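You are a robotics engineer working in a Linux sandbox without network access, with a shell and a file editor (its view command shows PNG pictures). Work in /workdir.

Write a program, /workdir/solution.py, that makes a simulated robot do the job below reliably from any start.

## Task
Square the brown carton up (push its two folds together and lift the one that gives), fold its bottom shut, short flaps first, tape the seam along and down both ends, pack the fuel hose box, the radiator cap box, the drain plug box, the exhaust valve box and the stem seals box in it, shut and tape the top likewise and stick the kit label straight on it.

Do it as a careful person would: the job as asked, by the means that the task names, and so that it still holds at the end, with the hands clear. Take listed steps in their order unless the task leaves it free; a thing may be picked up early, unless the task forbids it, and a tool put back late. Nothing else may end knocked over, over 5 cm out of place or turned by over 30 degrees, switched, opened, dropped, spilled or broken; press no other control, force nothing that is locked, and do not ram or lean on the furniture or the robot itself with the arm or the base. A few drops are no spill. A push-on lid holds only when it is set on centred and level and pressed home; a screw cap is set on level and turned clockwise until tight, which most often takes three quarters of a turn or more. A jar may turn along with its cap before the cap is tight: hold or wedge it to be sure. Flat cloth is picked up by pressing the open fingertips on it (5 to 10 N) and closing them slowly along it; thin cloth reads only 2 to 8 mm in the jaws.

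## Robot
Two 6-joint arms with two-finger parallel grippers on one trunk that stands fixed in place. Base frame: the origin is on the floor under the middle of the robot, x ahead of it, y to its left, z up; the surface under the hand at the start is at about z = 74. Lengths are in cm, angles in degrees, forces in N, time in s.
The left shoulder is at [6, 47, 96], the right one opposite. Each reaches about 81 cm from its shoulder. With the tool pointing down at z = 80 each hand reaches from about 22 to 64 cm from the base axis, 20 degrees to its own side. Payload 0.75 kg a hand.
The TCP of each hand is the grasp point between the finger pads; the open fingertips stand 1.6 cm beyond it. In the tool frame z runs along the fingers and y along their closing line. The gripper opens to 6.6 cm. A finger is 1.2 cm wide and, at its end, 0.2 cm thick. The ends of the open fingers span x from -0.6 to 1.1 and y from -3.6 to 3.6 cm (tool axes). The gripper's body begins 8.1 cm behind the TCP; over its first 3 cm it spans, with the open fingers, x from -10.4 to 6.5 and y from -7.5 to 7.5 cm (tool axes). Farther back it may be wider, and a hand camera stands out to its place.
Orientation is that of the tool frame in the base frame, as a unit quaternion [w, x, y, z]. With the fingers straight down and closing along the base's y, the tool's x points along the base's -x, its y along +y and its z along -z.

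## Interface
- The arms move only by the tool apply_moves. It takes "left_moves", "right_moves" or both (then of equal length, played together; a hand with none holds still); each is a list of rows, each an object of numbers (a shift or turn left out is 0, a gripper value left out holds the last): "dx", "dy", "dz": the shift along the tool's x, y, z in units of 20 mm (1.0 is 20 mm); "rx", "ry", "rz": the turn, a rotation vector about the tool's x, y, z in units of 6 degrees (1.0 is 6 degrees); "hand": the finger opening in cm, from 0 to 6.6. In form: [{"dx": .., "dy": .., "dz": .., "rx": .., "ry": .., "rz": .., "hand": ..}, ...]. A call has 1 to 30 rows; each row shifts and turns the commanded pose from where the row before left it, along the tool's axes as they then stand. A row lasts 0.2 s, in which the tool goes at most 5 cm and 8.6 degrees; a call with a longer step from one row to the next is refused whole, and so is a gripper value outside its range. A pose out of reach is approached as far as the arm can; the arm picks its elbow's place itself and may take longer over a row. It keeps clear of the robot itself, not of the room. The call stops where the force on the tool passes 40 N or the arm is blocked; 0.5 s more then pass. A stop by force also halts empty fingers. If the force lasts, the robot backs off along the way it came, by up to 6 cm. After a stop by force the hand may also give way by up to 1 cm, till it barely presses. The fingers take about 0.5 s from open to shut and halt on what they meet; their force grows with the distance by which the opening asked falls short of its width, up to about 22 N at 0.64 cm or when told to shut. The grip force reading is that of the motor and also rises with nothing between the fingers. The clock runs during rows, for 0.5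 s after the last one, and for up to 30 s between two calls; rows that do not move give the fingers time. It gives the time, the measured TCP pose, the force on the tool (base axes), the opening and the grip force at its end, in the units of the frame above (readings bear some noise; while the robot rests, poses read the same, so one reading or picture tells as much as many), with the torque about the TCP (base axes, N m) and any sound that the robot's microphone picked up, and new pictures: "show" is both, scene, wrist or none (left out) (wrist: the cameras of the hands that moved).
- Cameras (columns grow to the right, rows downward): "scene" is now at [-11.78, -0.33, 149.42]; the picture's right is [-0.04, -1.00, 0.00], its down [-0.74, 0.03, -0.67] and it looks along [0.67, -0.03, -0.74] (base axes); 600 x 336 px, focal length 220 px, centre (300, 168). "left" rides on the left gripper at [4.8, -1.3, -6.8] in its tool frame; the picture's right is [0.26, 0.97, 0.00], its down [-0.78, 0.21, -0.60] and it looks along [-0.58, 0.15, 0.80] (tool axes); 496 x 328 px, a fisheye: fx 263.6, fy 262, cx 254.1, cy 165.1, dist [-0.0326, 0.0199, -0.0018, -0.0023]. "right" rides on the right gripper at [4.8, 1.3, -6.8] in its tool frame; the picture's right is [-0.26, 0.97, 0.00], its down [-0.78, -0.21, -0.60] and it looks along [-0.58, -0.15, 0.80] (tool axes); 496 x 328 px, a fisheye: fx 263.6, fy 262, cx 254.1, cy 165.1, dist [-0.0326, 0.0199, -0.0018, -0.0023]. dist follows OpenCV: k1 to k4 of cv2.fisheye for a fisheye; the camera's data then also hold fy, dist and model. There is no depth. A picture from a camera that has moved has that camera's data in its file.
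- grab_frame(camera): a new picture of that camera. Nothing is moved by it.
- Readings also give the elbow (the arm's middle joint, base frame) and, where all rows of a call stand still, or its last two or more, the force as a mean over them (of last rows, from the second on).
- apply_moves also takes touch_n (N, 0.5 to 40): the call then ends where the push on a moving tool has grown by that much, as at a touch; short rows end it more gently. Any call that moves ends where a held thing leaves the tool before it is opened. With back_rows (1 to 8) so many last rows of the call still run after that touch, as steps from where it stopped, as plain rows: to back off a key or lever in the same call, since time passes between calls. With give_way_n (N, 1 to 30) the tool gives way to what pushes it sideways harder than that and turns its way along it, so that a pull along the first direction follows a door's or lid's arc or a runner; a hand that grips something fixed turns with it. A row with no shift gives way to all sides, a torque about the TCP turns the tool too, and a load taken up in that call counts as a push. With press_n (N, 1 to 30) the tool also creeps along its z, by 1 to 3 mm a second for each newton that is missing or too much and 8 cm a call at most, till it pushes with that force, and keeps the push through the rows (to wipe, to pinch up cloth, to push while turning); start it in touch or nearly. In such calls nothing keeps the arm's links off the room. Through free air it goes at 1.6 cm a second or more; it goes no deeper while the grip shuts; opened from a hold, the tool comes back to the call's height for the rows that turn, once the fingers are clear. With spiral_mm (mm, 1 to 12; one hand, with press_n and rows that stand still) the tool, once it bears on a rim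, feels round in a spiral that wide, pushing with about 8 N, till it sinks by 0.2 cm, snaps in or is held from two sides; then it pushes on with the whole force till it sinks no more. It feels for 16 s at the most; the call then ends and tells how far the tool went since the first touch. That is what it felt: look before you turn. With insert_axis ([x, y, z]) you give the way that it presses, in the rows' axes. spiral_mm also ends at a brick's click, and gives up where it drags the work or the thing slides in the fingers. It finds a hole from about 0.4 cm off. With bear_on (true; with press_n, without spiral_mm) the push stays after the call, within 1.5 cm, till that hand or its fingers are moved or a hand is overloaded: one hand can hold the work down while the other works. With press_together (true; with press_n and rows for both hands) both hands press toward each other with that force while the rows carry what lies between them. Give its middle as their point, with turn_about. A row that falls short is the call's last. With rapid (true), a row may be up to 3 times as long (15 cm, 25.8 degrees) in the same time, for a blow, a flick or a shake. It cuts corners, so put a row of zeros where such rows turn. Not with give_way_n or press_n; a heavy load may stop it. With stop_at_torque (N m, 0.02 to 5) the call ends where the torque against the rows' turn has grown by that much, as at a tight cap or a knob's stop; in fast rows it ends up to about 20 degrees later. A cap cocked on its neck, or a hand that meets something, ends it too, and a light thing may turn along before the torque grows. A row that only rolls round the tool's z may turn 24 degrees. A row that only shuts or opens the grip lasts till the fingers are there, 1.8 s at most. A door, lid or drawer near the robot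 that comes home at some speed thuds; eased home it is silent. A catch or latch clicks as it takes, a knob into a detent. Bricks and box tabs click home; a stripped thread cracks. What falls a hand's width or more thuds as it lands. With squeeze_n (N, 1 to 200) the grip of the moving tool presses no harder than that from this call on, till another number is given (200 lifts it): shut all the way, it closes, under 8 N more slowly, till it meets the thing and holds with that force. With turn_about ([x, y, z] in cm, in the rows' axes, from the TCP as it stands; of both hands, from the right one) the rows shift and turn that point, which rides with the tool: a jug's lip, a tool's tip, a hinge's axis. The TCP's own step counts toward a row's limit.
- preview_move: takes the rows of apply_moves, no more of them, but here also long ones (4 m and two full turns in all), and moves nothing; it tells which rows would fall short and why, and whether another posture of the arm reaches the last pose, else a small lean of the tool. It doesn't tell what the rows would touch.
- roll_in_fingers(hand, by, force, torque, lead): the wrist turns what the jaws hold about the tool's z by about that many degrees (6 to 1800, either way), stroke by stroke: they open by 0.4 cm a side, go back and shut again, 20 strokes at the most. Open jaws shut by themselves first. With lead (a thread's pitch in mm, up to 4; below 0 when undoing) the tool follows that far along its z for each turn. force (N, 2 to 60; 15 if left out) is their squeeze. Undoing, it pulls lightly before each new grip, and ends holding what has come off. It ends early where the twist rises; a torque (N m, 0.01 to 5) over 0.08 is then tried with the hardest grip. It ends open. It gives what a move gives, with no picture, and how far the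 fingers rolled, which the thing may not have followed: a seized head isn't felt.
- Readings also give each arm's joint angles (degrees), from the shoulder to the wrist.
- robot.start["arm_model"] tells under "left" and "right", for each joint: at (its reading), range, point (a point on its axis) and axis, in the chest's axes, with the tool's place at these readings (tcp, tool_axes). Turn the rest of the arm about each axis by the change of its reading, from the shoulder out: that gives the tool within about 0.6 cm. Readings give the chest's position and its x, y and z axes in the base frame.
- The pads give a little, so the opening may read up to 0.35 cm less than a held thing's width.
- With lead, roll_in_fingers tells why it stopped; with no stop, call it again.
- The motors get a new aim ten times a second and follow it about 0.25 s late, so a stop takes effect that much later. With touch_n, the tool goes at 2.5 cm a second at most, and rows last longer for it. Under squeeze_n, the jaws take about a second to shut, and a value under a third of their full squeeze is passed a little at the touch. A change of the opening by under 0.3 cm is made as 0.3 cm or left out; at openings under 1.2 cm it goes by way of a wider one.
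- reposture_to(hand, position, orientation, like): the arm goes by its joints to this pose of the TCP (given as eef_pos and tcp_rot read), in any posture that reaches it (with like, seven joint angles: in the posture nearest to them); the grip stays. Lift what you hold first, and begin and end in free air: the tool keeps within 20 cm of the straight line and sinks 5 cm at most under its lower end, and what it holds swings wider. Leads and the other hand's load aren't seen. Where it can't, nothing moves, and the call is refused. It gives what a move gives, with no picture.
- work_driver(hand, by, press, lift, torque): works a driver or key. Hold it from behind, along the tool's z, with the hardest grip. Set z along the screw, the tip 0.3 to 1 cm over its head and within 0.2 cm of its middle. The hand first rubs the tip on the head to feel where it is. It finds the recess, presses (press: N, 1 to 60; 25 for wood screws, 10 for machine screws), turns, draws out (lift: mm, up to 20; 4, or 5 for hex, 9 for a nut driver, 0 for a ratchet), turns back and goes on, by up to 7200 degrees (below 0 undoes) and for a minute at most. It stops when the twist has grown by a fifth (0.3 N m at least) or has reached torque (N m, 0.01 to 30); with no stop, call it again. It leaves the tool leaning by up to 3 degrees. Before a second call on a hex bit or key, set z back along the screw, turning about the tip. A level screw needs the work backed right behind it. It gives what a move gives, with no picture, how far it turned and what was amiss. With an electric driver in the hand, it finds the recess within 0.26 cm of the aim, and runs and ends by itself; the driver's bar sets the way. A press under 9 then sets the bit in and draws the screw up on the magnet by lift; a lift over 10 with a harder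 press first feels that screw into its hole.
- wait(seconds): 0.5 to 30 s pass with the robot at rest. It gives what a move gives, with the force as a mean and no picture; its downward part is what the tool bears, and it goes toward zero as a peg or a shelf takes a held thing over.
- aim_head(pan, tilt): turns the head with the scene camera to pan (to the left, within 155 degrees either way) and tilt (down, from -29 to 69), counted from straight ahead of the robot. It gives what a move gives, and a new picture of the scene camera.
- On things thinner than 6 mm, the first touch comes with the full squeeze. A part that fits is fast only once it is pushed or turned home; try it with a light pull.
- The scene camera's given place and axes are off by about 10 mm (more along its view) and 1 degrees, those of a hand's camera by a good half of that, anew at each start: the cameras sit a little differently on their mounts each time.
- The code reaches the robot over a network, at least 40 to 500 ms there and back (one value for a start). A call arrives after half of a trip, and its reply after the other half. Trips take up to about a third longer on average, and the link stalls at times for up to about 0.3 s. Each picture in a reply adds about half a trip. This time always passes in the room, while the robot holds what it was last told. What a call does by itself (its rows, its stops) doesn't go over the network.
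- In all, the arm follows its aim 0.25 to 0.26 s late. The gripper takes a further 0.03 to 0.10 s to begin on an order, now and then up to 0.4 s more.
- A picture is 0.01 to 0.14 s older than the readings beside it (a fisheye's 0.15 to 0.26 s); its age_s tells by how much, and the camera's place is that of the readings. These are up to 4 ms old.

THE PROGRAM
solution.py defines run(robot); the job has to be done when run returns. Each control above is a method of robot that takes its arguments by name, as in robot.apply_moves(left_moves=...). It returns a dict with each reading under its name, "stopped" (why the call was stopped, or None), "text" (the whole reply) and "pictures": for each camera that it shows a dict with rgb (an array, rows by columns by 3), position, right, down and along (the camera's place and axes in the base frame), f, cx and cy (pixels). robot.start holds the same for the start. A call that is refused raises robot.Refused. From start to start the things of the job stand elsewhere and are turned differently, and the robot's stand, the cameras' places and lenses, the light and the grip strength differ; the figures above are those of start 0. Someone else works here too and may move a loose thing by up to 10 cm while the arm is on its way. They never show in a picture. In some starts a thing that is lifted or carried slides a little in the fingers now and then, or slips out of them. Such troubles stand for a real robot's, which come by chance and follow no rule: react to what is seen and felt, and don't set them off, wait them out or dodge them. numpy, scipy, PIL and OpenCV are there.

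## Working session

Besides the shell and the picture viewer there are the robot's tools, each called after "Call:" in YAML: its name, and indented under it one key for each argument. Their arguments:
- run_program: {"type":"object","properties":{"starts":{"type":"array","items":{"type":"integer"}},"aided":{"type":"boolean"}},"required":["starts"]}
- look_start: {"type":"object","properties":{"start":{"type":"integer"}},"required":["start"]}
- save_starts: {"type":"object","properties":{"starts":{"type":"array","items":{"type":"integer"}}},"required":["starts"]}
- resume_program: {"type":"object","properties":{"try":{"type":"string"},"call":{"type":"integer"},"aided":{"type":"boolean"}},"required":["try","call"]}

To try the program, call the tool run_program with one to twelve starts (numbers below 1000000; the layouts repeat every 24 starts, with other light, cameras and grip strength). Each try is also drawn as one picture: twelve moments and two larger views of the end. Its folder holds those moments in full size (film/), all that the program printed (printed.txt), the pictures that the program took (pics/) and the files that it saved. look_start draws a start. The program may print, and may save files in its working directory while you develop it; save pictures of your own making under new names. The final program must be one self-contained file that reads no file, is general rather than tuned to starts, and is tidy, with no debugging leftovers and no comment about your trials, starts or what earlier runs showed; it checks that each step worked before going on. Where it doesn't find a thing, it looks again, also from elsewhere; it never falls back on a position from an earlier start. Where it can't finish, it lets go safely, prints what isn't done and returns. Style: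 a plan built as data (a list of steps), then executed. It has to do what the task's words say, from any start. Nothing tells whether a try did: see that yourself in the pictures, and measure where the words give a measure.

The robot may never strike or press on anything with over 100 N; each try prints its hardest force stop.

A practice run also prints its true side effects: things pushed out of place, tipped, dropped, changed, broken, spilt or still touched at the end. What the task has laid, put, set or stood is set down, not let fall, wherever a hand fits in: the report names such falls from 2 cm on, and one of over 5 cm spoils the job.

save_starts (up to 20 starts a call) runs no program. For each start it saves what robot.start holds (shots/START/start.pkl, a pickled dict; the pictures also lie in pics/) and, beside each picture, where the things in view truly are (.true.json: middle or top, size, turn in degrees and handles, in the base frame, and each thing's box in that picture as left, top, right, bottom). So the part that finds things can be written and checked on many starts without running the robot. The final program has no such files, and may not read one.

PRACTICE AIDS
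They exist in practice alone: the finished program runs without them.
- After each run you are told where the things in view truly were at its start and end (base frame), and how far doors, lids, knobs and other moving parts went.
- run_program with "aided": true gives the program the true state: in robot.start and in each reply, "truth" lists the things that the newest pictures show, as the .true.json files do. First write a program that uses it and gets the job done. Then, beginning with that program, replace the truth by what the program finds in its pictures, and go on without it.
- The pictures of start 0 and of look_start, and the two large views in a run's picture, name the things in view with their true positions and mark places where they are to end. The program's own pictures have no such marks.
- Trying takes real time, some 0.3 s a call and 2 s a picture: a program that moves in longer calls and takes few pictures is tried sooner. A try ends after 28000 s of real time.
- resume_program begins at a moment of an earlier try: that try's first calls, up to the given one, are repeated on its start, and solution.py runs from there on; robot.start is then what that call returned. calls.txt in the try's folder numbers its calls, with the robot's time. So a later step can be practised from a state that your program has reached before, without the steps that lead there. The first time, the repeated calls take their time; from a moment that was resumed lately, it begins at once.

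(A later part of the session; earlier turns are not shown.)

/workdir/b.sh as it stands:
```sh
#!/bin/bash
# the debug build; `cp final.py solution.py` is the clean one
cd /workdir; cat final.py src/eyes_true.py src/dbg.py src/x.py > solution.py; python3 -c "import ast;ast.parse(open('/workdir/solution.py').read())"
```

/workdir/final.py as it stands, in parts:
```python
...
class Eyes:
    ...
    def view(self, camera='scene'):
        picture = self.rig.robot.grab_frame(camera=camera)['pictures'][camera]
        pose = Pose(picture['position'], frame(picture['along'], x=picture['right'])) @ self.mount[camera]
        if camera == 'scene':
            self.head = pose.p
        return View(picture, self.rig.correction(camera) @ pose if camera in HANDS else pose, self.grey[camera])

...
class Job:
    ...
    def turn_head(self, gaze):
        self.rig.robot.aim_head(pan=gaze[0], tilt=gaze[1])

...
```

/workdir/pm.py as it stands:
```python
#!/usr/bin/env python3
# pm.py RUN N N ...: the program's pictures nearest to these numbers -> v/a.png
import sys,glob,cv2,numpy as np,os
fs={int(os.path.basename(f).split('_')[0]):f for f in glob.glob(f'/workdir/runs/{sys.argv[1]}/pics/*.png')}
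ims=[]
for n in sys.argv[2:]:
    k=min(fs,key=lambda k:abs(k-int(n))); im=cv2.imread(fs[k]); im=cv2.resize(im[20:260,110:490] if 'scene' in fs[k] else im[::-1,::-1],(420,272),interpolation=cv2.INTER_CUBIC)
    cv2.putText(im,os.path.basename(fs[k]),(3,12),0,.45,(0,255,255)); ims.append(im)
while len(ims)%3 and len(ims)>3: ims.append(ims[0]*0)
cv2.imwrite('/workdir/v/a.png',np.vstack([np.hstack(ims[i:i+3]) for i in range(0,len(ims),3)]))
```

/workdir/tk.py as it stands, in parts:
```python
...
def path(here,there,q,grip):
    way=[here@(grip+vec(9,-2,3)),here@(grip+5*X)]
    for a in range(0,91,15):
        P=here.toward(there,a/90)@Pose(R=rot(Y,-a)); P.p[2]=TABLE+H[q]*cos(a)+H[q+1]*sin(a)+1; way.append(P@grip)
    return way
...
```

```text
truly, parts that move: brown carton back wall turns from 90 (shut) to 0 (open) degrees: 178 at the start, 70.4 to 178 on the way, 91.9 at the end; brown carton left wall turns from 90 (shut) to 0 (open) degrees: 2 at the start, 2 to 109.6 on the way, 88.1 at the end; brown carton front top flap turns from 90 (shut) to 0 (open) degrees: 0 at the start, -56.3 to 90.3 on the way, 90.2 at the end; brown carton back top flap turns from 90 (shut) to 0 (open) degrees: 0 at the start, -60.9 to 90.3 on the way, 90 at the end; brown carton left top flap turns from 90 (shut) to 0 (open) degrees: 0 at the start, -65.1 to 95 on the way, 89.9 at the end; brown carton front bottom flap turns from 90 (shut) to 0 (open) degrees: 0 at the start, -1.9 to 90.5 on the way, 90 at the end; brown carton back bottom flap turns from 90 (shut) to 0 (open) degrees: 0 at the start, -6 to 90.5 on the way, 90 at the end; brown carton left bottom flap turns from 90 (shut) to 0 (open) degrees: 0 at the start, -11.8 to 165.9 on the way, 89.7 at the end
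Trouble trying to make room for the carton: the held thing slipped out.
The job is done.

start 6040: the program ran to its end; ended at 1311 s after 631 calls; force stops 0; side effects: none; picture: runs/161_start6040/film.png
truly, at the start (base frame, cm): brown carton middle [46.1, 13.0, 74.2], turned -82.0 degrees; fuel hose box middle [61.7, 32.5, 76.0], turned -132.0 degrees; brown carton inside top [41.7, 12.3, 82.8], turned -82.0 degrees; radiator cap box middle [50.1, 36.3, 76.0], turned 50.0 degrees; drain plug box middle [35.1, 42.2, 75.3], turned 53.0 degrees; exhaust valve box middle [66.1, 18.0, 75.4], turned 93.0 degrees; stem seals box middle [60.7, 49.8, 75.1], turned -5.0 degrees; kit label middle [46.5, -22.8, 81.5], turned -85.0 degrees; brown carton back bottom flap middle [39.1, -5.2, 75.2], turned to 0.0 degrees (shut 90.0, open 0.0); brown carton front bottom flap middle [36.8, 11.7, 74.2], turned to 0.0 degrees (shut 90.0, open 0.0); brown carton left wall middle [45.6, 16.4, 74.9], turned to 2.0 degrees (shut 90.0, open 0.0); brown carton back wall middle [48.4, -3.9, 75.2], turned to 178.0 degrees (shut 90.0, open 0.0); brown carton left bottom flap middle [36.7, 15.2, 74.9], turned to 0.0 degrees (shut 90.0, open 0.0); brown carton left top flap middle [54.5, 17.7, 74.9], turned to 0.0 degrees (shut 90.0, open 0.0); label feeder middle [49.1, -22.6, 77.7], turned -85.0 degrees; brown carton front top flap middle [55.4, 14.3, 74.2], turned to 0.0 degrees (shut 90.0, open 0.0)
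truly, at the end (base frame, cm): brown carton middle [38.1, 6.8, 79.2], turned -30.0 degrees; fuel hose box middle [32.3, -1.4, 76.5], turned -119.0 degrees; brown carton inside top [33.8, -0.7, 74.8], turned -30.0 degrees; radiator cap box middle [26.9, 1.9, 79.3], turned 59.0 degrees; drain plug box middle [26.8, 2.1, 76.0], turned 60.0 degrees; exhaust valve box middle [36.0, -3.1, 76.0], turned 60.0 degrees; stem seals box middle [32.7, -1.5, 79.6], turned 59.0 degrees; kit label middle [31.1, -4.6, 84.5], turned -121.0 degrees; red tape gun middle [34.7, -36.7, 76.9], turned 92.0 degrees; label feeder middle [49.1, -22.6, 77.7], turned -85.0 degrees; brown carton back top flap middle [32.1, -4.8, 84.3], turned to 89.9 degrees (shut 90.0, open 0.0); brown carton back wall middle [29.9, -8.5, 79.2], turned to 92.1 degrees (shut 90.0, open 0.0); brown carton right top flap middle [40.8, -4.9, 83.3], turned to 98.0 degrees (shut 90.0, open 0.0); brown carton front top flap middle [36.0, 3.1, 84.3], turned to 90.2 degrees (shut 90.0, open 0.0); brown carton left top flap middle [27.3, 3.2, 83.9], turned to 90.0 degrees (shut 90.0, open 0.0); brown carton right wall middle [44.5, -7.0, 79.2], turned to 88.0 degrees (shut 90.0, open 0.0)
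truly, parts that move: brown carton back bottom flap turns from 90 (shut) to 0 (open) degrees: 0 at the start, -4.6 to 90.3 on the way, 90 at the end; brown carton front bottom flap turns from 90 (shut) to 0 (open) degrees: 0 at the start, -1.5 to 90.5 on the way, 90 at the end; brown carton left wall turns from 90 (shut) to 0 (open) degrees: 2 at the start, 2 to 118.5 on the way, 88 at the end; brown carton back wall turns from 90 (shut) to 0 (open) degrees: 178 at the start, 61.5 to 178 on the way, 92.1 at the end; brown carton left bottom flap turns from 90 (shut) to 0 (open) degrees: 0 at the start, -9.7 to 166.4 on the way, 89.7 at the end; brown carton left top flap turns from 90 (shut) to 0 (open) degrees: 0 at the start, -68.5 to 95.9 on the way, 90 at the end; brown carton front top flap turns from 90 (shut) to 0 (open) degrees: 0 at the start, -60 to 90.3 on the way, 90.2 at the end; brown carton back top flap turns from 90 (shut) to 0 (open) degrees: 0 at the start, -63.9 to 90.5 on the way, 89.9 at the end
Trouble trying to pack the exhaust valve box: the held thing slipped out.
The job is done.

start 6043: the program ran to its end; ended at 1106 s after 580 calls; force stops 0; side effects: none; picture: runs/161_start6043/film.png
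truly, at the start (base frame, cm): brown carton middle [38.5, 8.5, 74.2], turned -90.0 degrees; fuel hose box middle [59.1, 12.4, 76.0], turned -95.0 degrees; brown carton inside top [34.0, 8.5, 82.8], turned -90.0 degrees; radiator cap box middle [26.0, 41.9, 76.0], turned 32.0 degrees; drain plug box middle [25.0, 30.6, 75.3], turned 110.0 degrees; exhaust valve box middle [56.1, 35.8, 75.4], turned 63.0 degrees; stem seals box middle [45.3, 49.1, 75.1], turned -178.0 degrees; kit label middle [53.5, -40.5, 81.5], turned -90.0 degrees; brown carton back bottom flap middle [29.1, -8.5, 75.2], turned to 0.0 degrees (shut 90.0, open 0.0); brown carton front bottom flap middle [29.1, 8.5, 74.2], turned to 0.0 degrees (shut 90.0, open 0.0); brown carton left bottom flap middle [29.5, 12.0, 74.9], turned to 0.0 degrees (shut 90.0, open 0.0); brown carton back wall middle [38.5, -8.5, 75.2], turned to 178.0 degrees (shut 90.0, open 0.0); brown carton left wall middle [38.5, 12.0, 74.9], turned to 2.0 degrees (shut 90.0, open 0.0); brown carton back top flap middle [47.9, -8.5, 75.2], turned to 0.0 degrees (shut 90.0, open 0.0); brown carton front top flap middle [47.9, 8.5, 74.2], turned to 0.0 degrees (shut 90.0, open 0.0); brown carton left top flap middle [47.5, 12.0, 74.9], turned to 0.0 degrees (shut 90.0, open 0.0)
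truly, at the end (base frame, cm): brown carton middle [40.4, -1.9, 79.2], turned -38.0 degrees; fuel hose box middle [33.6, -8.8, 76.5], turned -127.0 degrees; brown carton inside top [35.1, -8.8, 74.8], turned -38.0 degrees; radiator cap box middle [28.7, -5.0, 79.3], turned 50.0 degrees; drain plug box middle [28.6, -5.5, 76.0], turned 53.0 degrees; exhaust valve box middle [37.1, -11.5, 76.0], turned 53.0 degrees; stem seals box middle [34.1, -9.2, 79.6], turned -127.0 degrees; kit label middle [32.8, -12.3, 84.5], turned -128.0 degrees; red tape gun middle [30.2, -40.5, 76.9], turned 90.0 degrees; brown carton back top flap middle [32.7, -12.5, 84.3], turned to 90.0 degrees (shut 90.0, open 0.0); brown carton right top flap middle [41.4, -13.9, 83.4], turned to 97.1 degrees (shut 90.0, open 0.0); brown carton back wall middle [30.1, -15.9, 79.2], turned to 91.7 degrees (shut 90.0, open 0.0); brown carton right wall middle [44.8, -16.4, 79.2], turned to 88.3 degrees (shut 90.0, open 0.0); brown carton front top flap middle [37.7, -5.3, 84.3], turned to 90.2 degrees (shut 90.0, open 0.0); brown carton left top flap middle [29.1, -4.0, 83.9], turned to 90.0 degrees (shut 90.0, open 0.0); brown carton back bottom flap middle [32.7, -12.5, 74.2], turned to 90.0 degrees (shut 90.0, open 0.0)
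truly, parts that move: brown carton back bottom flap turns from 90 (shut) to 0 (open) degrees: 0 at the start, -5.1 to 90.5 on the way, 90 at the end; brown carton front bottom flap turns from 90 (shut) to 0 (open) degrees: 0 at the start, -1.5 to 90.5 on the way, 90 at the end; brown carton left bottom flap turns from 90 (shut) to 0 (open) degrees: 0 at the start, -10.1 to 166.8 on the way, 89.7 at the end; brown carton back wall turns from 90 (shut) to 0 (open) degrees: 178 at the start, 69.5 to 178 on the way, 91.7 at the end; brown carton left wall turns from 90 (shut) to 0 (open) degrees: 2 at the start, 2 to 110.5 on the way, 88.3 at the end; brown carton back top flap turns from 90 (shut) to 0 (open) degrees: 0 at the start, -59.6 to 90.5 on the way, 90 at the end; brown carton front top flap turns from 90 (shut) to 0 (open) degrees: 0 at the start, -57.7 to 90.3 on the way, 90.2 at the end; brown carton left top flap turns from 90 (shut) to 0 (open) degrees: 0 at the start, -64.3 to 96.3 on the way, 90 at the end
The job is done.

start 6044: the program ran to its end; ended at 1160 s after 592 calls; force stops 0; side effects: none; picture: runs/161_start6044/film.png
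truly, at the start (base frame, cm): brown carton middle [43.5, 8.5, 74.2], turned -90.0 degrees; fuel hose box middle [58.3, 41.1, 76.0], turned -84.0 degrees; brown carton inside top [39.0, 8.5, 82.8], turned -90.0 degrees; radiator cap box middle [31.4, 44.1, 76.0], turned 81.0 degrees; drain plug box middle [37.1, 30.8, 75.3], turned -90.0 degrees; exhaust valve box middle [55.1, 27.4, 75.4], turned -110.0 degrees; stem seals box middle [48.8, 39.6, 75.1], turned 108.0 degrees; kit label middle [58.5, -40.5, 81.5], turned -90.0 degrees; brown carton back bottom flap middle [34.1, -8.5, 75.2], turned to 0.0 degrees (shut 90.0, open 0.0); brown carton back wall middle [43.5, -8.5, 75.2], turned to 178.0 degrees (shut 90.0, open 0.0); brown carton front bottom flap middle [34.1, 8.5, 74.2], turned to 0.0 degrees (shut 90.0, open 0.0); brown carton left bottom flap middle [34.5, 12.0, 74.9], turned to 0.0 degrees (shut 90.0, open 0.0); brown carton back top flap middle [52.9, -8.5, 75.2], turned to 0.0 degrees (shut 90.0, open 0.0); brown carton left wall middle [43.5, 12.0, 74.9], turned to 2.0 degrees (shut 90.0, open 0.0); brown carton front top flap middle [52.9, 8.5, 74.2], turned to 0.0 degrees (shut 90.0, open 0.0); brown carton left top flap middle [52.5, 12.0, 74.9], turned to 0.0 degrees (shut 90.0, open 0.0)
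truly, at the end (base frame, cm): brown carton middle [40.3, -0.8, 79.2], turned -37.0 degrees; fuel hose box middle [33.4, -8.0, 76.5], turned -127.0 degrees; brown carton inside top [35.1, -7.7, 74.8], turned -37.0 degrees; radiator cap box middle [28.6, -4.3, 79.3], turned 52.0 degrees; drain plug box middle [28.3, -4.3, 76.0], turned -128.0 degrees; exhaust valve box middle [37.3, -10.2, 76.0], turned -128.0 degrees; stem seals box middle [34.0, -8.6, 79.6], turned 53.0 degrees; kit label middle [32.1, -11.0, 84.5], turned -127.0 degrees; red tape gun middle [34.7, -39.7, 76.9], turned 90.0 degrees; brown carton back top flap middle [32.6, -11.3, 84.3], turned to 90.2 degrees (shut 90.0, open 0.0); brown carton right top flap middle [41.4, -12.5, 83.9], turned to 90.0 degrees (shut 90.0, open 0.0); brown carton back wall middle [30.0, -14.7, 79.2], turned to 90.4 degrees (shut 90.0, open 0.0); brown carton right wall middle [44.9, -15.1, 79.2], turned to 89.6 degrees (shut 90.0, open 0.0); brown carton front top flap middle [37.7, -4.3, 84.3], turned to 90.2 degrees (shut 90.0, open 0.0); brown carton left top flap middle [28.9, -3.0, 83.9], turned to 89.9 degrees (shut 90.0, open 0.0); brown carton back bottom flap middle [32.6, -11.3, 74.2], turned to 90.0 degrees (shut 90.0, open 0.0)
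truly, parts that move: brown carton back bottom flap turns from 90 (shut) to 0 (open) degrees: 0 at the start, -5.4 to 90.3 on the way, 90 at the end; brown carton back wall turns from 90 (shut) to 0 (open) degrees: 178 at the start, 69.4 to 178 on the way, 90.4 at the end; brown carton front bottom flap turns from 90 (shut) to 0 (open) degrees: 0 at the start, -1.7 to 90.3 on the way, 90 at the end; brown carton left bottom flap turns from 90 (shut) to 0 (open) degrees: 0 at the start, -11 to 162.8 on the way, 89.7 at the end; brown carton back top flap turns from 90 (shut) to 0 (open) degrees: 0 at the start, -62 to 90.4 on the way, 90.2 at the end; brown carton left wall turns from 90 (shut) to 0 (open) degrees: 2 at the start, 2 to 110.6 on the way, 89.6 at the end; brown carton front top flap turns from 90 (shut) to 0 (open) degrees: 0 at the start, -61.3 to 90.3 on the way, 90.2 at the end; brown carton left top flap turns from 90 (shut) to 0 (open) degrees: 0 at the start, -63.6 to 97.7 on the way, 89.9 at the end
The job is done.

start 6045: the program ran to its end; ended at 1277 s after 592 calls; force stops 0; side effects: none; picture: runs/161_start6045/film.png
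truly, at the start (base frame, cm): brown carton middle [43.5, -1.5, 74.2], turned -90.0 degrees; fuel hose box middle [45.6, 19.8, 76.0], turned -154.0 degrees; brown carton inside top [39.0, -1.5, 82.8], turned -90.0 degrees; radiator cap box middle [30.4, 32.7, 76.0], turned 104.0 degrees; drain plug box middle [31.7, 22.5, 75.3], turned 98.0 degrees; exhaust valve box middle [36.3, 44.2, 75.4], turned -66.0 degrees; stem seals box middle [43.3, 29.1, 75.1], turned 179.0 degrees; kit label middle [63.8, -50.9, 81.5], turned -53.0 degrees; brown carton left bottom flap middle [34.5, 2.0, 74.9], turned to 0.0 degrees (shut 90.0, open 0.0); brown carton front bottom flap middle [34.1, -1.5, 74.2], turned to 0.0 degrees (shut 90.0, open 0.0); brown carton left wall middle [43.5, 2.0, 74.9], turned to 2.0 degrees (shut 90.0, open 0.0); brown carton back bottom flap middle [34.1, -18.5, 75.2], turned to 0.0 degrees (shut 90.0, open 0.0); brown carton back wall middle [43.5, -18.5, 75.2], turned to 178.0 degrees (shut 90.0, open 0.0); brown carton left top flap middle [52.5, 2.0, 74.9], turned to 0.0 degrees (shut 90.0, open 0.0); brown carton front top flap middle [52.9, -1.5, 74.2], turned to 0.0 degrees (shut 90.0, open 0.0); brown carton back top flap middle [52.9, -18.5, 75.2], turned to 0.0 degrees (shut 90.0, open 0.0)
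truly, at the end (base frame, cm): brown carton middle [40.6, -2.8, 79.2], turned -41.0 degrees; fuel hose box middle [33.2, -9.9, 76.5], turned -130.0 degrees; brown carton inside top [34.9, -9.4, 74.8], turned -41.0 degrees; radiator cap box middle [28.5, -5.6, 79.3], turned 49.0 degrees; drain plug box middle [28.6, -5.6, 76.0], turned 48.0 degrees; exhaust valve box middle [36.7, -12.5, 76.0], turned 49.0 degrees; stem seals box middle [33.7, -10.1, 79.6], turned -131.0 degrees; kit label middle [31.6, -12.4, 84.5], turned -131.0 degrees; brown carton back top flap middle [32.5, -13.1, 84.3], turned to 89.9 degrees (shut 90.0, open 0.0); brown carton right top flap middle [41.0, -14.8, 83.9], turned to 89.9 degrees (shut 90.0, open 0.0); brown carton back wall middle [29.7, -16.3, 79.2], turned to 92.1 degrees (shut 90.0, open 0.0); red tape gun middle [38.6, -46.8, 76.9], turned 110.0 degrees; brown carton right wall middle [44.3, -17.6, 79.2], turned to 87.9 degrees (shut 90.0, open 0.0); brown carton front top flap middle [37.8, -6.1, 84.3], turned to 90.2 degrees (shut 90.0, open 0.0); brown carton left top flap middle [29.3, -4.3, 83.9], turned to 89.9 degrees (shut 90.0, open 0.0); brown carton right bottom flap middle [41.0, -14.8, 74.5], turned to 89.7 degrees (shut 90.0, open 0.0)
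truly, parts that move: brown carton left bottom flap turns from 90 (shut) to 0 (open) degrees: 0 at the start, -10.8 to 167.2 on the way, 89.7 at the end; brown carton front bottom flap turns from 90 (shut) to 0 (open) degrees: 0 at the start, -3.5 to 90.5 on the way, 90 at the end; brown carton left wall turns from 90 (shut) to 0 (open) degrees: 2 at the start, 2 to 114.5 on the way, 87.9 at the end; brown carton back bottom flap turns from 90 (shut) to 0 (open) degrees: 0 at the start, -4.8 to 90.5 on the way, 90 at the end; brown carton back wall turns from 90 (shut) to 0 (open) degrees: 178 at the start, 65.5 to 178 on the way, 92.1 at the end; brown carton left top flap turns from 90 (shut) to 0 (open) degrees: 0 at the start, -63 to 95 on the way, 89.9 at the end; brown carton front top flap turns from 90 (shut) to 0 (open) degrees: 0 at the start, -60.1 to 90.3 on the way, 90.2 at the end; brown carton back top flap turns from 90 (shut) to 0 (open) degrees: 0 at the start, -61.1 to 90.3 on the way, 89.9 at the end
The job is done.

start 6046: the program ran to its end; ended at 1193 s after 628 calls; force stops 0; side effects: none; picture: runs/161_start6046/film.png
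truly, at the start (base frame, cm): brown carton middle [34.9, 6.9, 74.2], turned -87.0 degrees; fuel hose box middle [40.6, 29.9, 76.0], turned -16.0 degrees; brown carton inside top [30.4, 6.7, 82.8], turned -87.0 degrees; radiator cap box middle [28.9, 42.6, 76.0], turned 129.0 degrees; drain plug box middle [24.7, 26.2, 75.3], turned 45.0 degrees; exhaust valve box middle [56.6, 7.4, 75.4], turned 91.0 degrees; stem seals box middle [54.6, 30.6, 75.1], turned -123.0 degrees; kit label middle [62.5, -35.3, 81.5], turned -115.0 degrees; brown carton back wall middle [35.8, -10.0, 75.2], turned to 178.0 degrees (shut 90.0, open 0.0); brown carton back top flap middle [45.2, -9.5, 75.2], turned to 0.0 degrees (shut 90.0, open 0.0); brown carton back bottom flap middle [26.5, -10.6, 75.2], turned to 0.0 degrees (shut 90.0, open 0.0); brown carton left wall middle [34.7, 10.4, 74.9], turned to 2.0 degrees (shut 90.0, open 0.0); brown carton front top flap middle [44.2, 7.5, 74.2], turned to 0.0 degrees (shut 90.0, open 0.0); brown carton front bottom flap middle [25.5, 6.4, 74.2], turned to 0.0 degrees (shut 90.0, open 0.0); brown carton left top flap middle [43.7, 10.9, 74.9], turned to 0.0 degrees (shut 90.0, open 0.0); brown carton left bottom flap middle [25.7, 9.9, 74.9], turned to 0.0 degrees (shut 90.0, open 0.0)
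truly, at the end (base frame, cm): brown carton middle [39.9, -1.7, 79.2], turned -38.0 degrees; fuel hose box middle [32.9, -9.0, 76.5], turned 53.0 degrees; brown carton inside top [34.6, -8.5, 74.8], turned -38.0 degrees; radiator cap box middle [28.2, -4.9, 79.3], turned -128.0 degrees; drain plug box middle [28.0, -5.8, 76.0], turned 51.0 degrees; exhaust valve box middle [36.4, -11.7, 76.0], turned 53.0 degrees; stem seals box middle [33.2, -9.5, 79.6], turned -128.0 degrees; kit label middle [31.5, -11.7, 84.5], turned -127.0 degrees; brown carton back top flap middle [32.3, -12.3, 84.3], turned to 89.9 degrees (shut 90.0, open 0.0); brown carton right top flap middle [40.9, -13.7, 83.4], turned to 96.8 degrees (shut 90.0, open 0.0); brown carton back wall middle [29.6, -15.7, 79.2], turned to 91.9 degrees (shut 90.0, open 0.0); red tape gun middle [35.5, -46.7, 76.9], turned 97.0 degrees; brown carton right wall middle [44.3, -16.2, 79.2], turned to 88.1 degrees (shut 90.0, open 0.0); brown carton front top flap middle [37.3, -5.1, 84.3], turned to 90.2 degrees (shut 90.0, open 0.0); brown carton left top flap middle [28.7, -3.7, 83.9], turned to 89.9 degrees (shut 90.0, open 0.0); brown carton back bottom flap middle [32.3, -12.3, 74.2], turned to 90.0 degrees (shut 90.0, open 0.0)
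truly, parts that move: brown carton back wall turns from 90 (shut) to 0 (open) degrees: 178 at the start, 68.2 to 178 on the way, 91.9 at the end; brown carton back top flap turns from 90 (shut) to 0 (open) degrees: 0 at the start, -64.1 to 90.5 on the way, 89.9 at the end; brown carton back bottom flap turns from 90 (shut) to 0 (open) degrees: 0 at the start, -5 to 90.4 on the way, 90 at the end; brown carton left wall turns from 90 (shut) to 0 (open) degrees: 2 at the start, 2 to 111.8 on the way, 88.1 at the end; brown carton front top flap turns from 90 (shut) to 0 (open) degrees: 0 at the start, -60.2 to 90.3 on the way, 90.2 at the end; brown carton front bottom flap turns from 90 (shut) to 0 (open) degrees: 0 at the start, -2.4 to 90.6 on the way, 90 at the end; brown carton left top flap turns from 90 (shut) to 0 (open) degrees: 0 at the start, -66.8 to 97.4 on the way, 89.9 at the end; brown carton left bottom flap turns from 90 (shut) to 0 (open) degrees: 0 at the start, -10.2 to 166.8 on the way, 89.7 at the end
Trouble trying to shut and tape its top: the held thing slipped out.
The job is done.

start 6047: the program ran to its end; ended at 1240 s after 595 calls; force stops 0; side effects: none; picture: runs/161_start6047/film.png
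truly, at the start (base frame, cm): brown carton middle [31.6, 13.2, 74.2], turned -80.0 degrees; fuel hose box middle [39.7, 31.8, 76.0], turned -177.0 degrees; brown carton inside top [27.2, 12.4, 82.8], turned -80.0 degrees; radiator cap box middle [43.4, 39.6, 76.0], turned -22.0 degrees; drain plug box middle [30.9, 42.0, 75.3], turned 29.0 degrees; exhaust valve box middle [50.9, 14.6, 75.4], turned -79.0 degrees; stem seals box middle [26.5, 31.2, 75.1], turned -96.0 degrees; kit label middle [43.4, -32.4, 81.5], turned -65.0 degrees; brown carton back wall middle [34.5, -3.6, 75.2], turned to 178.0 degrees (shut 90.0, open 0.0); brown carton back top flap middle [43.7, -2.0, 75.2], turned to 0.0 degrees (shut 90.0, open 0.0); brown carton back bottom flap middle [25.2, -5.1, 75.2], turned to 0.0 degrees (shut 90.0, open 0.0); brown carton front top flap middle [40.9, 14.7, 74.2], turned to 0.0 degrees (shut 90.0, open 0.0); brown carton left wall middle [31.1, 16.6, 74.9], turned to 2.0 degrees (shut 90.0, open 0.0); brown carton front bottom flap middle [22.4, 11.6, 74.2], turned to 0.0 degrees (shut 90.0, open 0.0); brown carton left top flap middle [39.9, 18.1, 74.9], turned to 0.0 degrees (shut 90.0, open 0.0); brown carton left bottom flap middle [22.2, 15.1, 74.9], turned to 0.0 degrees (shut 90.0, open 0.0)
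truly, at the end (base frame, cm): brown carton middle [38.9, 3.4, 79.2], turned -30.0 degrees; fuel hose box middle [33.1, -4.7, 76.5], turned -121.0 degrees; brown carton inside top [34.6, -4.1, 74.8], turned -30.0 degrees; radiator cap box middle [27.7, -1.5, 79.3], turned 59.0 degrees; drain plug box middle [27.9, -1.6, 76.0], turned 59.0 degrees; exhaust valve box middle [37.1, -6.4, 76.0], turned -120.0 degrees; stem seals box middle [33.7, -5.0, 79.6], turned -121.0 degrees; kit label middle [32.0, -7.9, 84.5], turned -120.0 degrees; red tape gun middle [30.2, -35.1, 76.9], turned 90.0 degrees; label feeder middle [45.8, -31.3, 77.7], turned -65.0 degrees; brown carton back top flap middle [32.6, -8.0, 84.3], turned to 90.2 degrees (shut 90.0, open 0.0); brown carton back wall middle [30.4, -11.7, 79.2], turned to 91.1 degrees (shut 90.0, open 0.0); brown carton right top flap middle [41.4, -8.2, 83.9], turned to 90.0 degrees (shut 90.0, open 0.0); brown carton right wall middle [45.2, -10.3, 79.2], turned to 88.9 degrees (shut 90.0, open 0.0); brown carton front top flap middle [36.8, -0.3, 84.3], turned to 90.2 degrees (shut 90.0, open 0.0); brown carton back bottom flap middle [32.6, -8.0, 74.2], turned to 90.0 degrees (shut 90.0, open 0.0)
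truly, parts that move: brown carton back wall turns from 90 (shut) to 0 (open) degrees: 178 at the start, 70.6 to 178 on the way, 91.1 at the end; brown carton back top flap turns from 90 (shut) to 0 (open) degrees: 0 at the start, -56 to 90.3 on the way, 90.2 at the end; brown carton back bottom flap turns from 90 (shut) to 0 (open) degrees: 0 at the start, -5.3 to 90.3 on the way, 90 at the end; brown carton front top flap turns from 90 (shut) to 0 (open) degrees: 0 at the start, -60.8 to 90.3 on the way, 90.2 at the end; brown carton left wall turns from 90 (shut) to 0 (open) degrees: 2 at the start, 2 to 109.4 on the way, 88.9 at the end; brown carton front bottom flap turns from 90 (shut) to 0 (open) degrees: 0 at the start, -1.7 to 90.4 on the way, 90 at the end; brown carton left top flap turns from 90 (shut) to 0 (open) degrees: 0 at the start, -67.4 to 96.4 on the way, 89.9 at the end; brown carton left bottom flap turns from 90 (shut) to 0 (open) degrees: 0 at the start, -10.5 to 163.4 on the way, 89.7 at the end
The job is done.
```

```bash
cd /workdir && cat > cl.py <<'EOF'
#!/usr/bin/env python3
# cl.py RUN lo hi: the calls of a clean try, with the pictures' numbers
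import glob,os,sys
run,lo,hi=sys.argv[1],int(sys.argv[2]),int(sys.argv[3])
fs=sorted(glob.glob(f'/workdir/runs/{run}/pics/*.png'),key=lambda f:int(os.path.basename(f).split('_')[0]))
L=[l.split() for l in open(f'/workdir/runs/{run}/calls.txt') if l[0].isdigit()]
G=[int(l[0]) for l in L if l[3] in('grab_frame','aim_head')]
P={g:os.path.basename(f).split('.')[0] for g,f in zip(G,fs[len(fs)-len(G):])}
s=''
for a,b in zip(L,L[1:]):
    n=int(b[0])
    if lo<=n<=hi: s+= (f' [{n}:{P[n][:-4] if "left" in P[n] else P[n][:-5]}{P[n].split("_")[1][0]}]'.replace('_','') if n in P else f' {float(b[1])-float(a[1]):.1f}'+('R' if b[3].startswith('rep') else ''))
print(s)
EOF
chmod +x cl.py; ./cl.py 161_start6024 380 510; sed -n 1795,1898p final.py
```

```text
 1.8 1.4 1.8 [383:412s] 8.5 2.4 1.4 1.2 1.0 1.4 2.8 1.2 [392:421l] 3.7 5.6 [395:424l] 1.9 1.6 2.4 1.4 1.8 [401:430s] 8.9 2.1 2.4 1.4 1.2 1.0 1.4 3.0 1.8 [411:440l] 5.9 [413:442s] 4.8 1.4 [416:445s] 3.6 1.6 2.8 2.0 1.2 [422:451s] 8.2 1.2 [425:454s] 5.6 1.4 1.4 1.4 2.4 [431:460s] 6.6 3.8 4.2 1.2 1.4 [437:466s] 3.9 5.8 4.3 1.2 [442:471s] 8.0 1.6 1.0R 1.0R 1.0R 1.0R 1.4 2.9 1.4 3.6 3.4 4.3R [455:484s] [456:485s] [457:486s] 7.3 1.9 [460:489s] 3.2 3.4 1.2 1.2 5.9 [466:495s] 2.6R 1.1R 1.2 2.8 1.2 2.8 3.2 3.2 [475:504s] [476:505s] [477:506s] 7.2 1.8 [480:509s] 3.3 2.2 1.2 1.2 5.8 [486:515s] 2.7R 1.0R 1.2 2.8 1.2 2.9 3.2 3.2 [495:524s] [496:525s] [497:526s] 6.9 1.9 [500:529s] 3.1 2.4 1.2 1.3 5.8 [506:535s] 2.6R 1.0R 1.2 2.9
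def quarters(carton):
    """By how many quarter turns the carton is off standing bottom up."""
    return round(1 + carton.pose.R[2, 2])


def roll_over(job, quarter):
    """Rolls the carton a quarter turn to the right by a short top flap; a finger first pushes the long one aside."""
    rig, grip = job.rig, ROLL_GRIPS[quarter]
    if quarters(job.carton) > quarter:
        return
    rig.swing_to('left', deck(job.carton) @ (grip + vec(0, -14, 14)), grip={'left': 4})
    here = deck(job.approach(lambda carton: {'left': deck(carton) @ (grip + vec(0, -10, 3))}))
    if quarter == 0:
        steady = here @ tip_at([5, 6.5, 0], leaning(-Y, 30))
        rig.move({'right': [steady + 9 * Z, steady + 3 * Z]}, grip={'right': OPEN})
        rig.press(lambda depth: {'right': steady + -depth * Z}, 1, 3, 1.8)
    rig.move({'left': [here @ (grip + -5 * Y), here @ grip]}, speed=5)
    rig.grip({'left': 0}, squeeze_n=200)
    rig.move({'right': [rig.aim['right'] + 8 * Z, READY['right']]})
    require(holds_card(rig, 'left'), 'the top flap was missed')
    way = []
    for angle in range(0, 91, 10):
        pose = here.toward(job.bench + 5 * Y, angle / 90) @ Pose(R=rot(X, -angle))
        pose.p[2] = TABLE + REST_HEIGHTS[quarter] * cos(angle) + REST_HEIGHTS[quarter + 1] * sin(angle)
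        way.append(pose @ Pose(DECK * Z) @ grip)
    job.outcomes = [job.carton.carried(way[-1] @ (here @ grip).inv())]
    job.outcomes[0].flaps |= {('back', 'top'): 18} | {(wall, 'bottom'): 90 for wall in WALLS}
    rig.move({'left': [pose + Z for pose in way] + way[-1:]}, speed=8, spin=25)
    rig.grip({'left': 4})
    rig.move({'left': [way[-1].back(8), way[-1].back(8) + 14 * Y]})
    job.bare, job.tapings = set(TAPE_RUNS), 0
    require(quarters(job.see_carton()) > quarter, 'the carton did not roll over')


def spreading(hand, kind, angle, off):
    """The open jaws astride a flap, the inner finger this far off its inner face."""
    out = OUTWARD[hand, kind]
    R = rot(X, -15) @ frame(-Z, x=Y) if kind == 'short' else frame(-Z - 0.25 * out, x=X)
    return tip_at(on_flap(hand, kind, angle, 6.3, -off) + OPEN / 2 * R[:, 1] * np.sign(R[:, 1] @ out), R)


def spread_flaps(job, kind):
    """Bends the long or the short top flaps outward, to make way for the boxes."""
    rig = job.rig

    def hands(top, angle, off=0):
        return {hand: top @ spreading(hand, kind, angle, off) for hand in HANDS}
    for last in (-70, -85, None):
        first = max(job.carton.upper(kind))
        if first < -17:
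            return
        require(last, f'the {kind} flaps do not stay spread')
        top = deck(job.approach(lambda carton: hands(deck(carton) + 7 * Z, first, 2.5), grip=both(OPEN)))
        job.outcomes = [job.carton.folded(dict.fromkeys(PAIRS[kind], -29))]
        stages = [hands(top, first, 2.5)] + [hands(top, angle) for angle in np.linspace(first, last, 4)]
        rig.move(through(stages), speed=8)
        rig.move(through([hands(top, -30, 2), hands(top + 7 * Z, -10, 2), READY]))
        job.see_carton()


def pack(job, name):
    """Sets a box down at its place in the carton."""
    rig = job.rig
    if name not in job.boxes:
        return
    x, floor, lean = PACKING[name]
    _, width, height = BOXES[name]
    grip = take_box(job, name)
    rig.move({'left': rig.aim['left'] + 14 * Z})
    top = deck(job.see_carton())
    place = top @ Pose([x, 1, floor + height / 2 - 9.5], rot(Z, 90 * np.sign(grip.R[0, 0])))
    at = (place.turned(top.R[:, 1], -lean) + width / 2 * sin(abs(lean)) * Z) @ grip
    over = at + (top.p[2] + 15 - at.p[2]) * Z
    rig.swing_to('left', over)
    rig.move({'left': at + 3 * Z}, speed=10)
    rig.lower('left', at, 1)
    require(holds_box(rig, name), f'the {name} slipped out of the hand')
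    job.taken_at = None
    rig.grip({'left': min(OPEN, width + 1)})
    rig.move({'left': [at.back(4), over]}, speed=10)
    rig.grip({'left': OPEN})
    require(job.eyes.box(name, place, True), f'the {name} is not seen in the carton')
    del job.boxes[name]
    rig.move({'left': swing('left', over, READY['left'])})


def is_packed(name, job):
    """Whether a box has left the table and shows in the carton."""
    rig, top = job.rig, deck(job.carton)
    park_left_hand(rig)
    if name in job.boxes and (name in job.missing_boxes()
                              or outside([job.boxes[name].p], top, (LENGTH, WIDTH, 30)) < 0):
        over = top @ Pose([2, 4, 15], rot(Z, -90) @ DOWN)
        rig.move({'left': [READY['left'], *swing('left', READY['left'], over)]}, rest=2)
        if job.eyes.shows_inside(name, top):
            del job.boxes[name]
        rig.swing_to('left', READY['left'])
    return name not in job.boxes


# ---------------------------------------------------------------- the label

LABEL_SPOT = Pose([0, 4.4, 0], rot(Z, 90))
WRIST_FLIP = vec(0, 0, 0, 180, 0, 180)
```

View /workdir/runs/161_start6024/film.png

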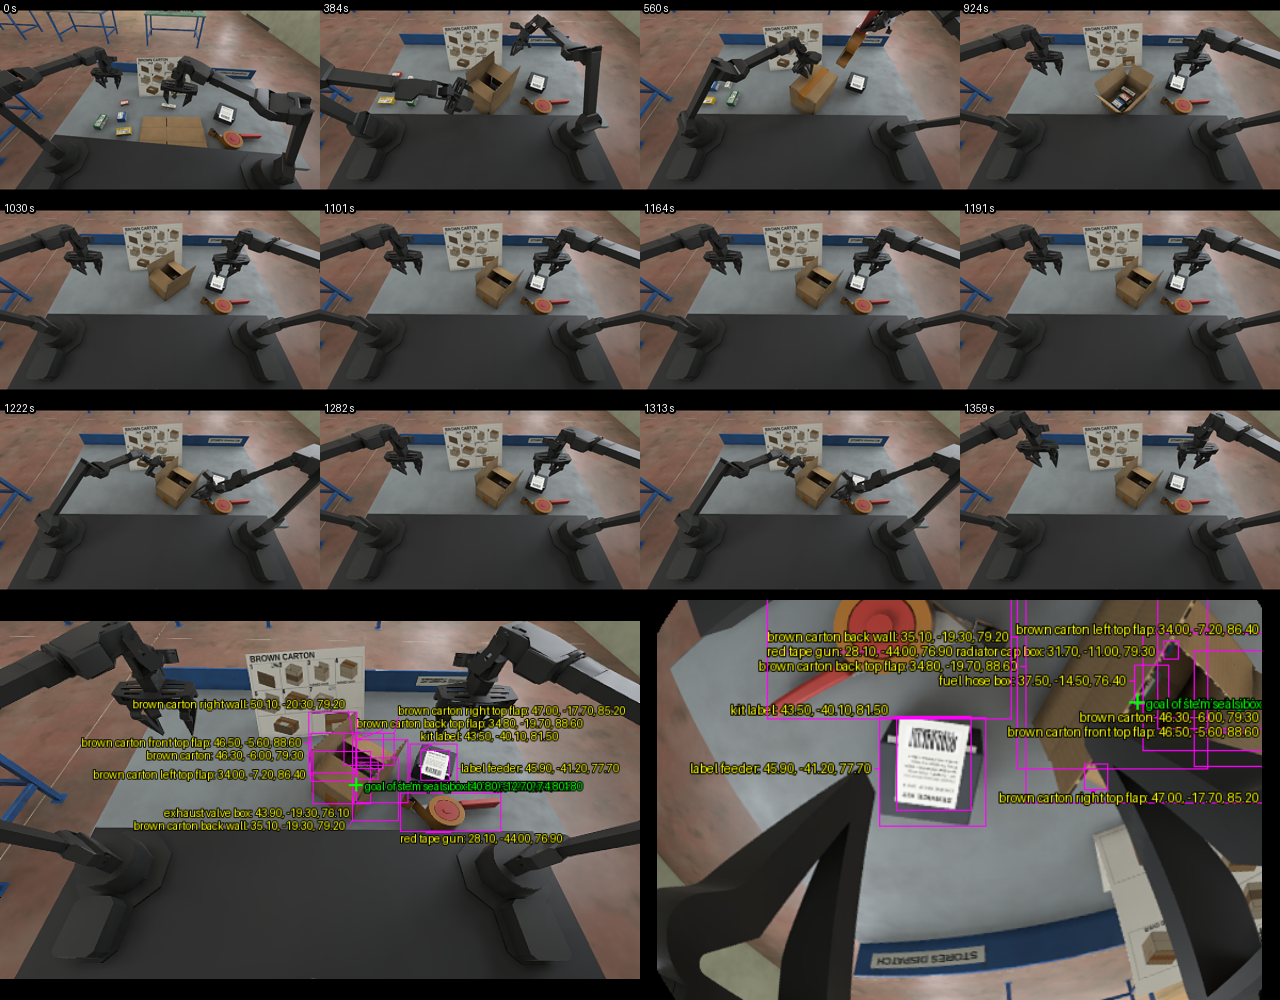

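```bash
cd /workdir && ./pm.py 161_start6024 440 442 451 454 460 466 471 486 489 495 509 515; grep -n "^PACKING" -A3 final.py; sed -n 1451,1572p final.py
```

```text
1791:PACKING = {'drain plug box': (7.3, 0, 12), 'exhaust valve box': (-3.4, 0, -3), 'fuel hose box': (1.5, 0, 0),
1792-           'radiator cap box': (7.5, 2.6, 6), 'stem seals box': (1.0, 4, 0)}
1793-
1794-
# ---------------------------------------------------------------- folding the flaps

def folding_short(hand, angle, off=0.3):
    """The open jaws astride a short wall, the inner finger on its flap."""
    tilt, radius = (np.interp(angle, (-30, 20, 60, 120), stages) for stages in ((38, 35, 30, 12), (7, 6, 5, 4.6)))
    R = rot(Z, 90 + 90 * SIDE[hand]) @ rot(X, -15) @ rot(Y, -tilt) @ frame(-Z, x=Y)
    return tip_at(on_flap(hand, 'short', angle, radius, off) + SIDE[hand] * Y - R[:, 1] * OPEN / 2, R)


def creasing_short(hand):
    """The jaws around a short wall and its flap, which hangs down inside."""
    return tip_at([SIDE[hand] * (LENGTH / 2 - 0.7), SIDE[hand], -4.2], folding_short(hand, 125).R)


def breaking_short(hand, angle, off):
    """The half open jaws astride a short flap, the outer pad on it."""
    R = folding_short(hand, 20).R
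    return tip_at(on_flap(hand, 'short', angle, 6.5, off) + 2.25 * R[:, 1], R)


def break_short_creases(job):
    """Bends both short flaps in with the pads, whose friction keeps the open carton from folding up sideways."""
    rig = job.rig
    first = min(job.carton.upper('short'))
    if first > 35 or max(job.carton.upper('long')) > 35:
        return

    def hands(top, angle, off=0):
        return {hand: top @ breaking_short(hand, angle, off) for hand in HANDS}
    top = deck(job.approach(lambda carton: hands(deck(carton) + 5 * Z, first, 1.8), grip=both(4.5)))
    job.outcomes = [job.carton.folded(both(54))]
    rig.move(through([hands(top, first, 1.8)] + [hands(top, angle) for angle in np.linspace(first, 100, 8)]), speed=8)
    rig.move(through([hands(top, 70, 1), hands(top, 40, 3)]))
    require(min(job.see_carton().upper('short')) > 35, 'the short flaps do not bend')


def stay_folded(carton, creased):
    return all(angle > (70 if wall in creased else 35) for wall, angle in zip(PAIRS['short'], carton.upper('short')))


def fold_short_flaps(job, creasing):
    """Folds both in; the `creasing` hands pinch theirs against the wall, so that it stays down."""
    rig = job.rig
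    first = min(job.carton.upper('short'))
    if stay_folded(job.carton, creasing) or max(job.carton.upper('long')) > 35:
        return
    start = {hand: folding_short(hand, first) + 3.5 * OUTWARD[hand, 'short'] for hand in HANDS}
    rig.move({hand: deck(job.carton) @ start[hand] + 6 * Z for hand in HANDS}, grip=both(OPEN))
    top = deck(job.approach(lambda carton: {hand: deck(carton) @ start[hand] for hand in HANDS}))
    job.outcomes = [job.carton.folded({wall: 100 if wall in creasing else 57 for wall in HANDS})]
    angles = np.linspace(first, 105, 8)
    rig.move({hand: [top @ folding_short(hand, angle) for angle in angles] for hand in HANDS}, speed=8)
    rig.move({hand: [top @ folding_short(hand, 125), top @ creasing_short(hand)] for hand in creasing}, speed=6)
    rig.grip(dict.fromkeys(creasing, 1.3), squeeze_n=200)
    rig.grip(dict.fromkeys(creasing, OPEN))
    rig.move({hand: [top @ folding_short(hand, *at) for at in [(90, 2), (60, 2), (30, 2), (0, 5)]] for hand in HANDS})
    require(stay_folded(job.see_carton(), creasing), 'the short flaps do not stay folded')


def folding_long(hand, angle, off=0.5):
    """The fingertips this far off the outer face of a long flap."""
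    tilt, roll, radius = (np.interp(angle, (-30, 10, 50), stages)
                          for stages in ((46, 42, 42), (32, 24, 18), (7, 6.6, 6)))
    return tip_at(on_flap(hand, 'long', angle, radius, off) - 0.4 * SIDE[hand] * X,
                  rot(Y, 18 if hand == 'left' else -roll) @ leaning(-OUTWARD[hand, 'long'], tilt))


def push_long_flaps(job, hands, x):
    """Folds down the long flap on the side of each of these hands, and keeps it pressed."""
    rig = job.rig
    first = min(job.carton.upper('long'))
    top = deck(job.carton) @ Pose(x * X)
    start = {hand: folding_long(hand, first, 4.5) for hand in hands}
    corner = {hand: top @ (start[hand] + (19 * SIDE[hand] - x) * X) for hand in hands}
    rig.move({hand: [corner[hand], top @ start[hand]] for hand in hands}, grip=dict.fromkeys(hands, 3))
    job.outcomes = [job.carton.folded({job.carton.long_wall(hand): 90 for hand in hands})]
    angles = np.linspace(first, 90, 8)
    rig.move({hand: [top @ folding_long(hand, angle) for angle in angles] for hand in hands}, speed=8)
    rig.press(lambda depth: {hand: top @ folding_long(hand, 90, -depth) for hand in hands}, 1, 3, 2)
    job.see_carton()


def holding_short(inside, z):
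    """The left hand's lower finger lying flat on its short flap, this far in from the wall."""
    R = rot(Y, 60) @ frame(-Z, x=-Y)
    return tip_at(vec(LENGTH / 2 - inside, -4.3, z) + R[:, 1] * OPEN / 2, R)


def fold_long_top_flaps(job):
    """The boxes leave no room to crease the left short flap, so it is held till the first long flap covers it."""
    rig, top = job.rig, deck(job.carton)
    if max(job.carton.upper('long')) > 35:
        return push_long_flaps(job, HANDS, 2.5)
    rig.move({'left': [top @ holding_short(*at) for at in [(-1, 8), (4, 6), (4.5, 0.5), (4.5, -2.2)]]}, speed=8)
    job.carton = job.carton.folded({'left': 92})
    push_long_flaps(job, ['right'], 2.5)
    rig.move({'left': [top @ holding_short(*at) for at in [(4.5, 2), (-6, 4)]]})
    push_long_flaps(job, ['left'], 2.5)


def astride_seam(y, z):
    """The left hand with a finger on either side of the seam."""
    return tip_at([6.5, y, z], leaning(-X, 42))


def hold_seam(job):
    """Holds both long flaps down with the left hand, which frees the right one."""
    rig, top = job.rig, deck(job.carton)
    off_flap = [top @ folding_long('left', angle, 2) for angle in (90, 65, 40)]
    rig.move({'left': off_flap + [top @ astride_seam(-2.5, 8)]}, grip={'left': OPEN})
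    rig.move({'left': [top @ astride_seam(*at) for at in [(-1.8, 4.5), (-0.4, 2.5), (0, 0.5)]]}, speed=6)
    rig.press(lambda depth: {'left': top @ astride_seam(0, -depth)}, 1, 3, 2.4)
    rig.move({'right': [rig.aim['right'] + vec(0, -12, 10), READY['right']]})
    require(min(job.see_carton().upper('long')) > 70, 'the long flaps are not held shut')


# ---------------------------------------------------------------- taping

ROLLER_AT_WALL = LENGTH / 2 + 0.2 + ROLLER
# The stretches of the seam that must be under tape, measured along it from its middle.
TAPE_RUNS = {'far end': (-17.4, -13), 'seam': (-11.5, 11.5), 'near end': (13.2, 17.6)}
```

View /workdir/v/a.png

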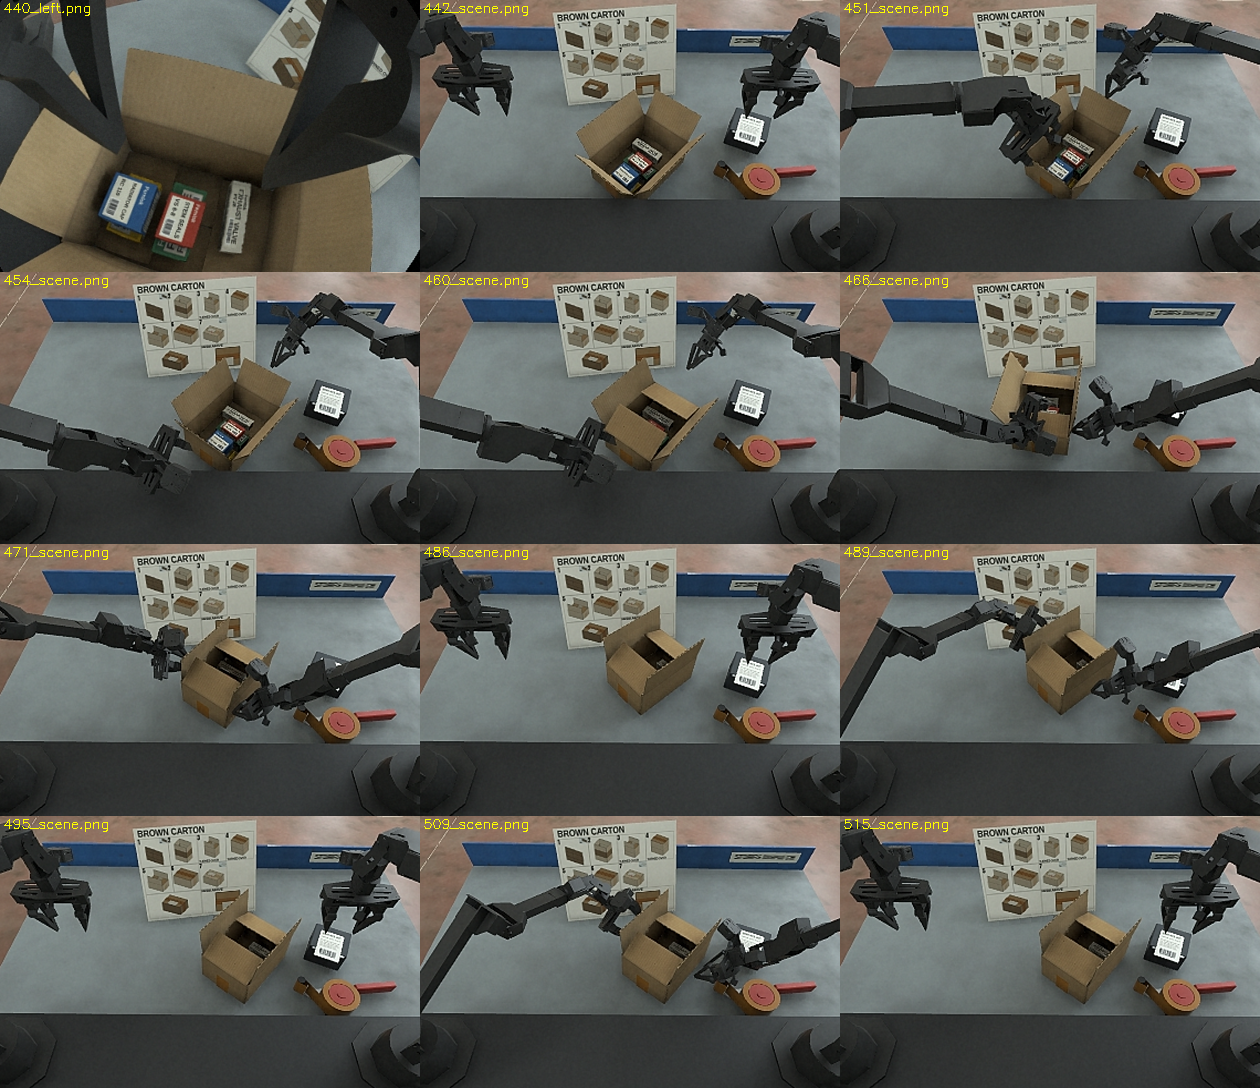

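```bash
cd /workdir && ./cl.py 161_start6024 296 384; cat > src/x.py <<'EOF'
TRIES = 2
EOF
./b.sh
```

```text
 2.0 6.7 1.4 2.4 [300:328s] 5.5 [302:330s] 5.0 4.0 [305:333s] 4.8 [307:335s] 5.2 4.0 [310:338s] 7.9 [312:340l] 1.9 1.6 2.2 1.4 1.8 [318:346s] 8.9 2.8 1.5 1.3 1.0 1.4 3.1 2.2 [327:355l] 3.4 3.2 [330:358l] 1.9 1.6 4.4 1.4 3.6 1.4 1.0 1.0 1.7 4.0 [341:370s] 6.3 [343:372l] 2.0 1.6 3.2 1.5 2.0 [349:378s] 7.7 2.8 1.5 1.4 3.4 1.8 [356:385l] 5.2 3.3 [359:388l] 1.9 1.6 2.4 1.4 1.9 [365:394s] 7.7 2.8 1.4 1.2 1.0 1.4 3.3 1.4 [374:403l] 5.8 4.2 [377:406l] 1.8 1.7 1.8 1.4 1.8 [383:412s] 8.5
```

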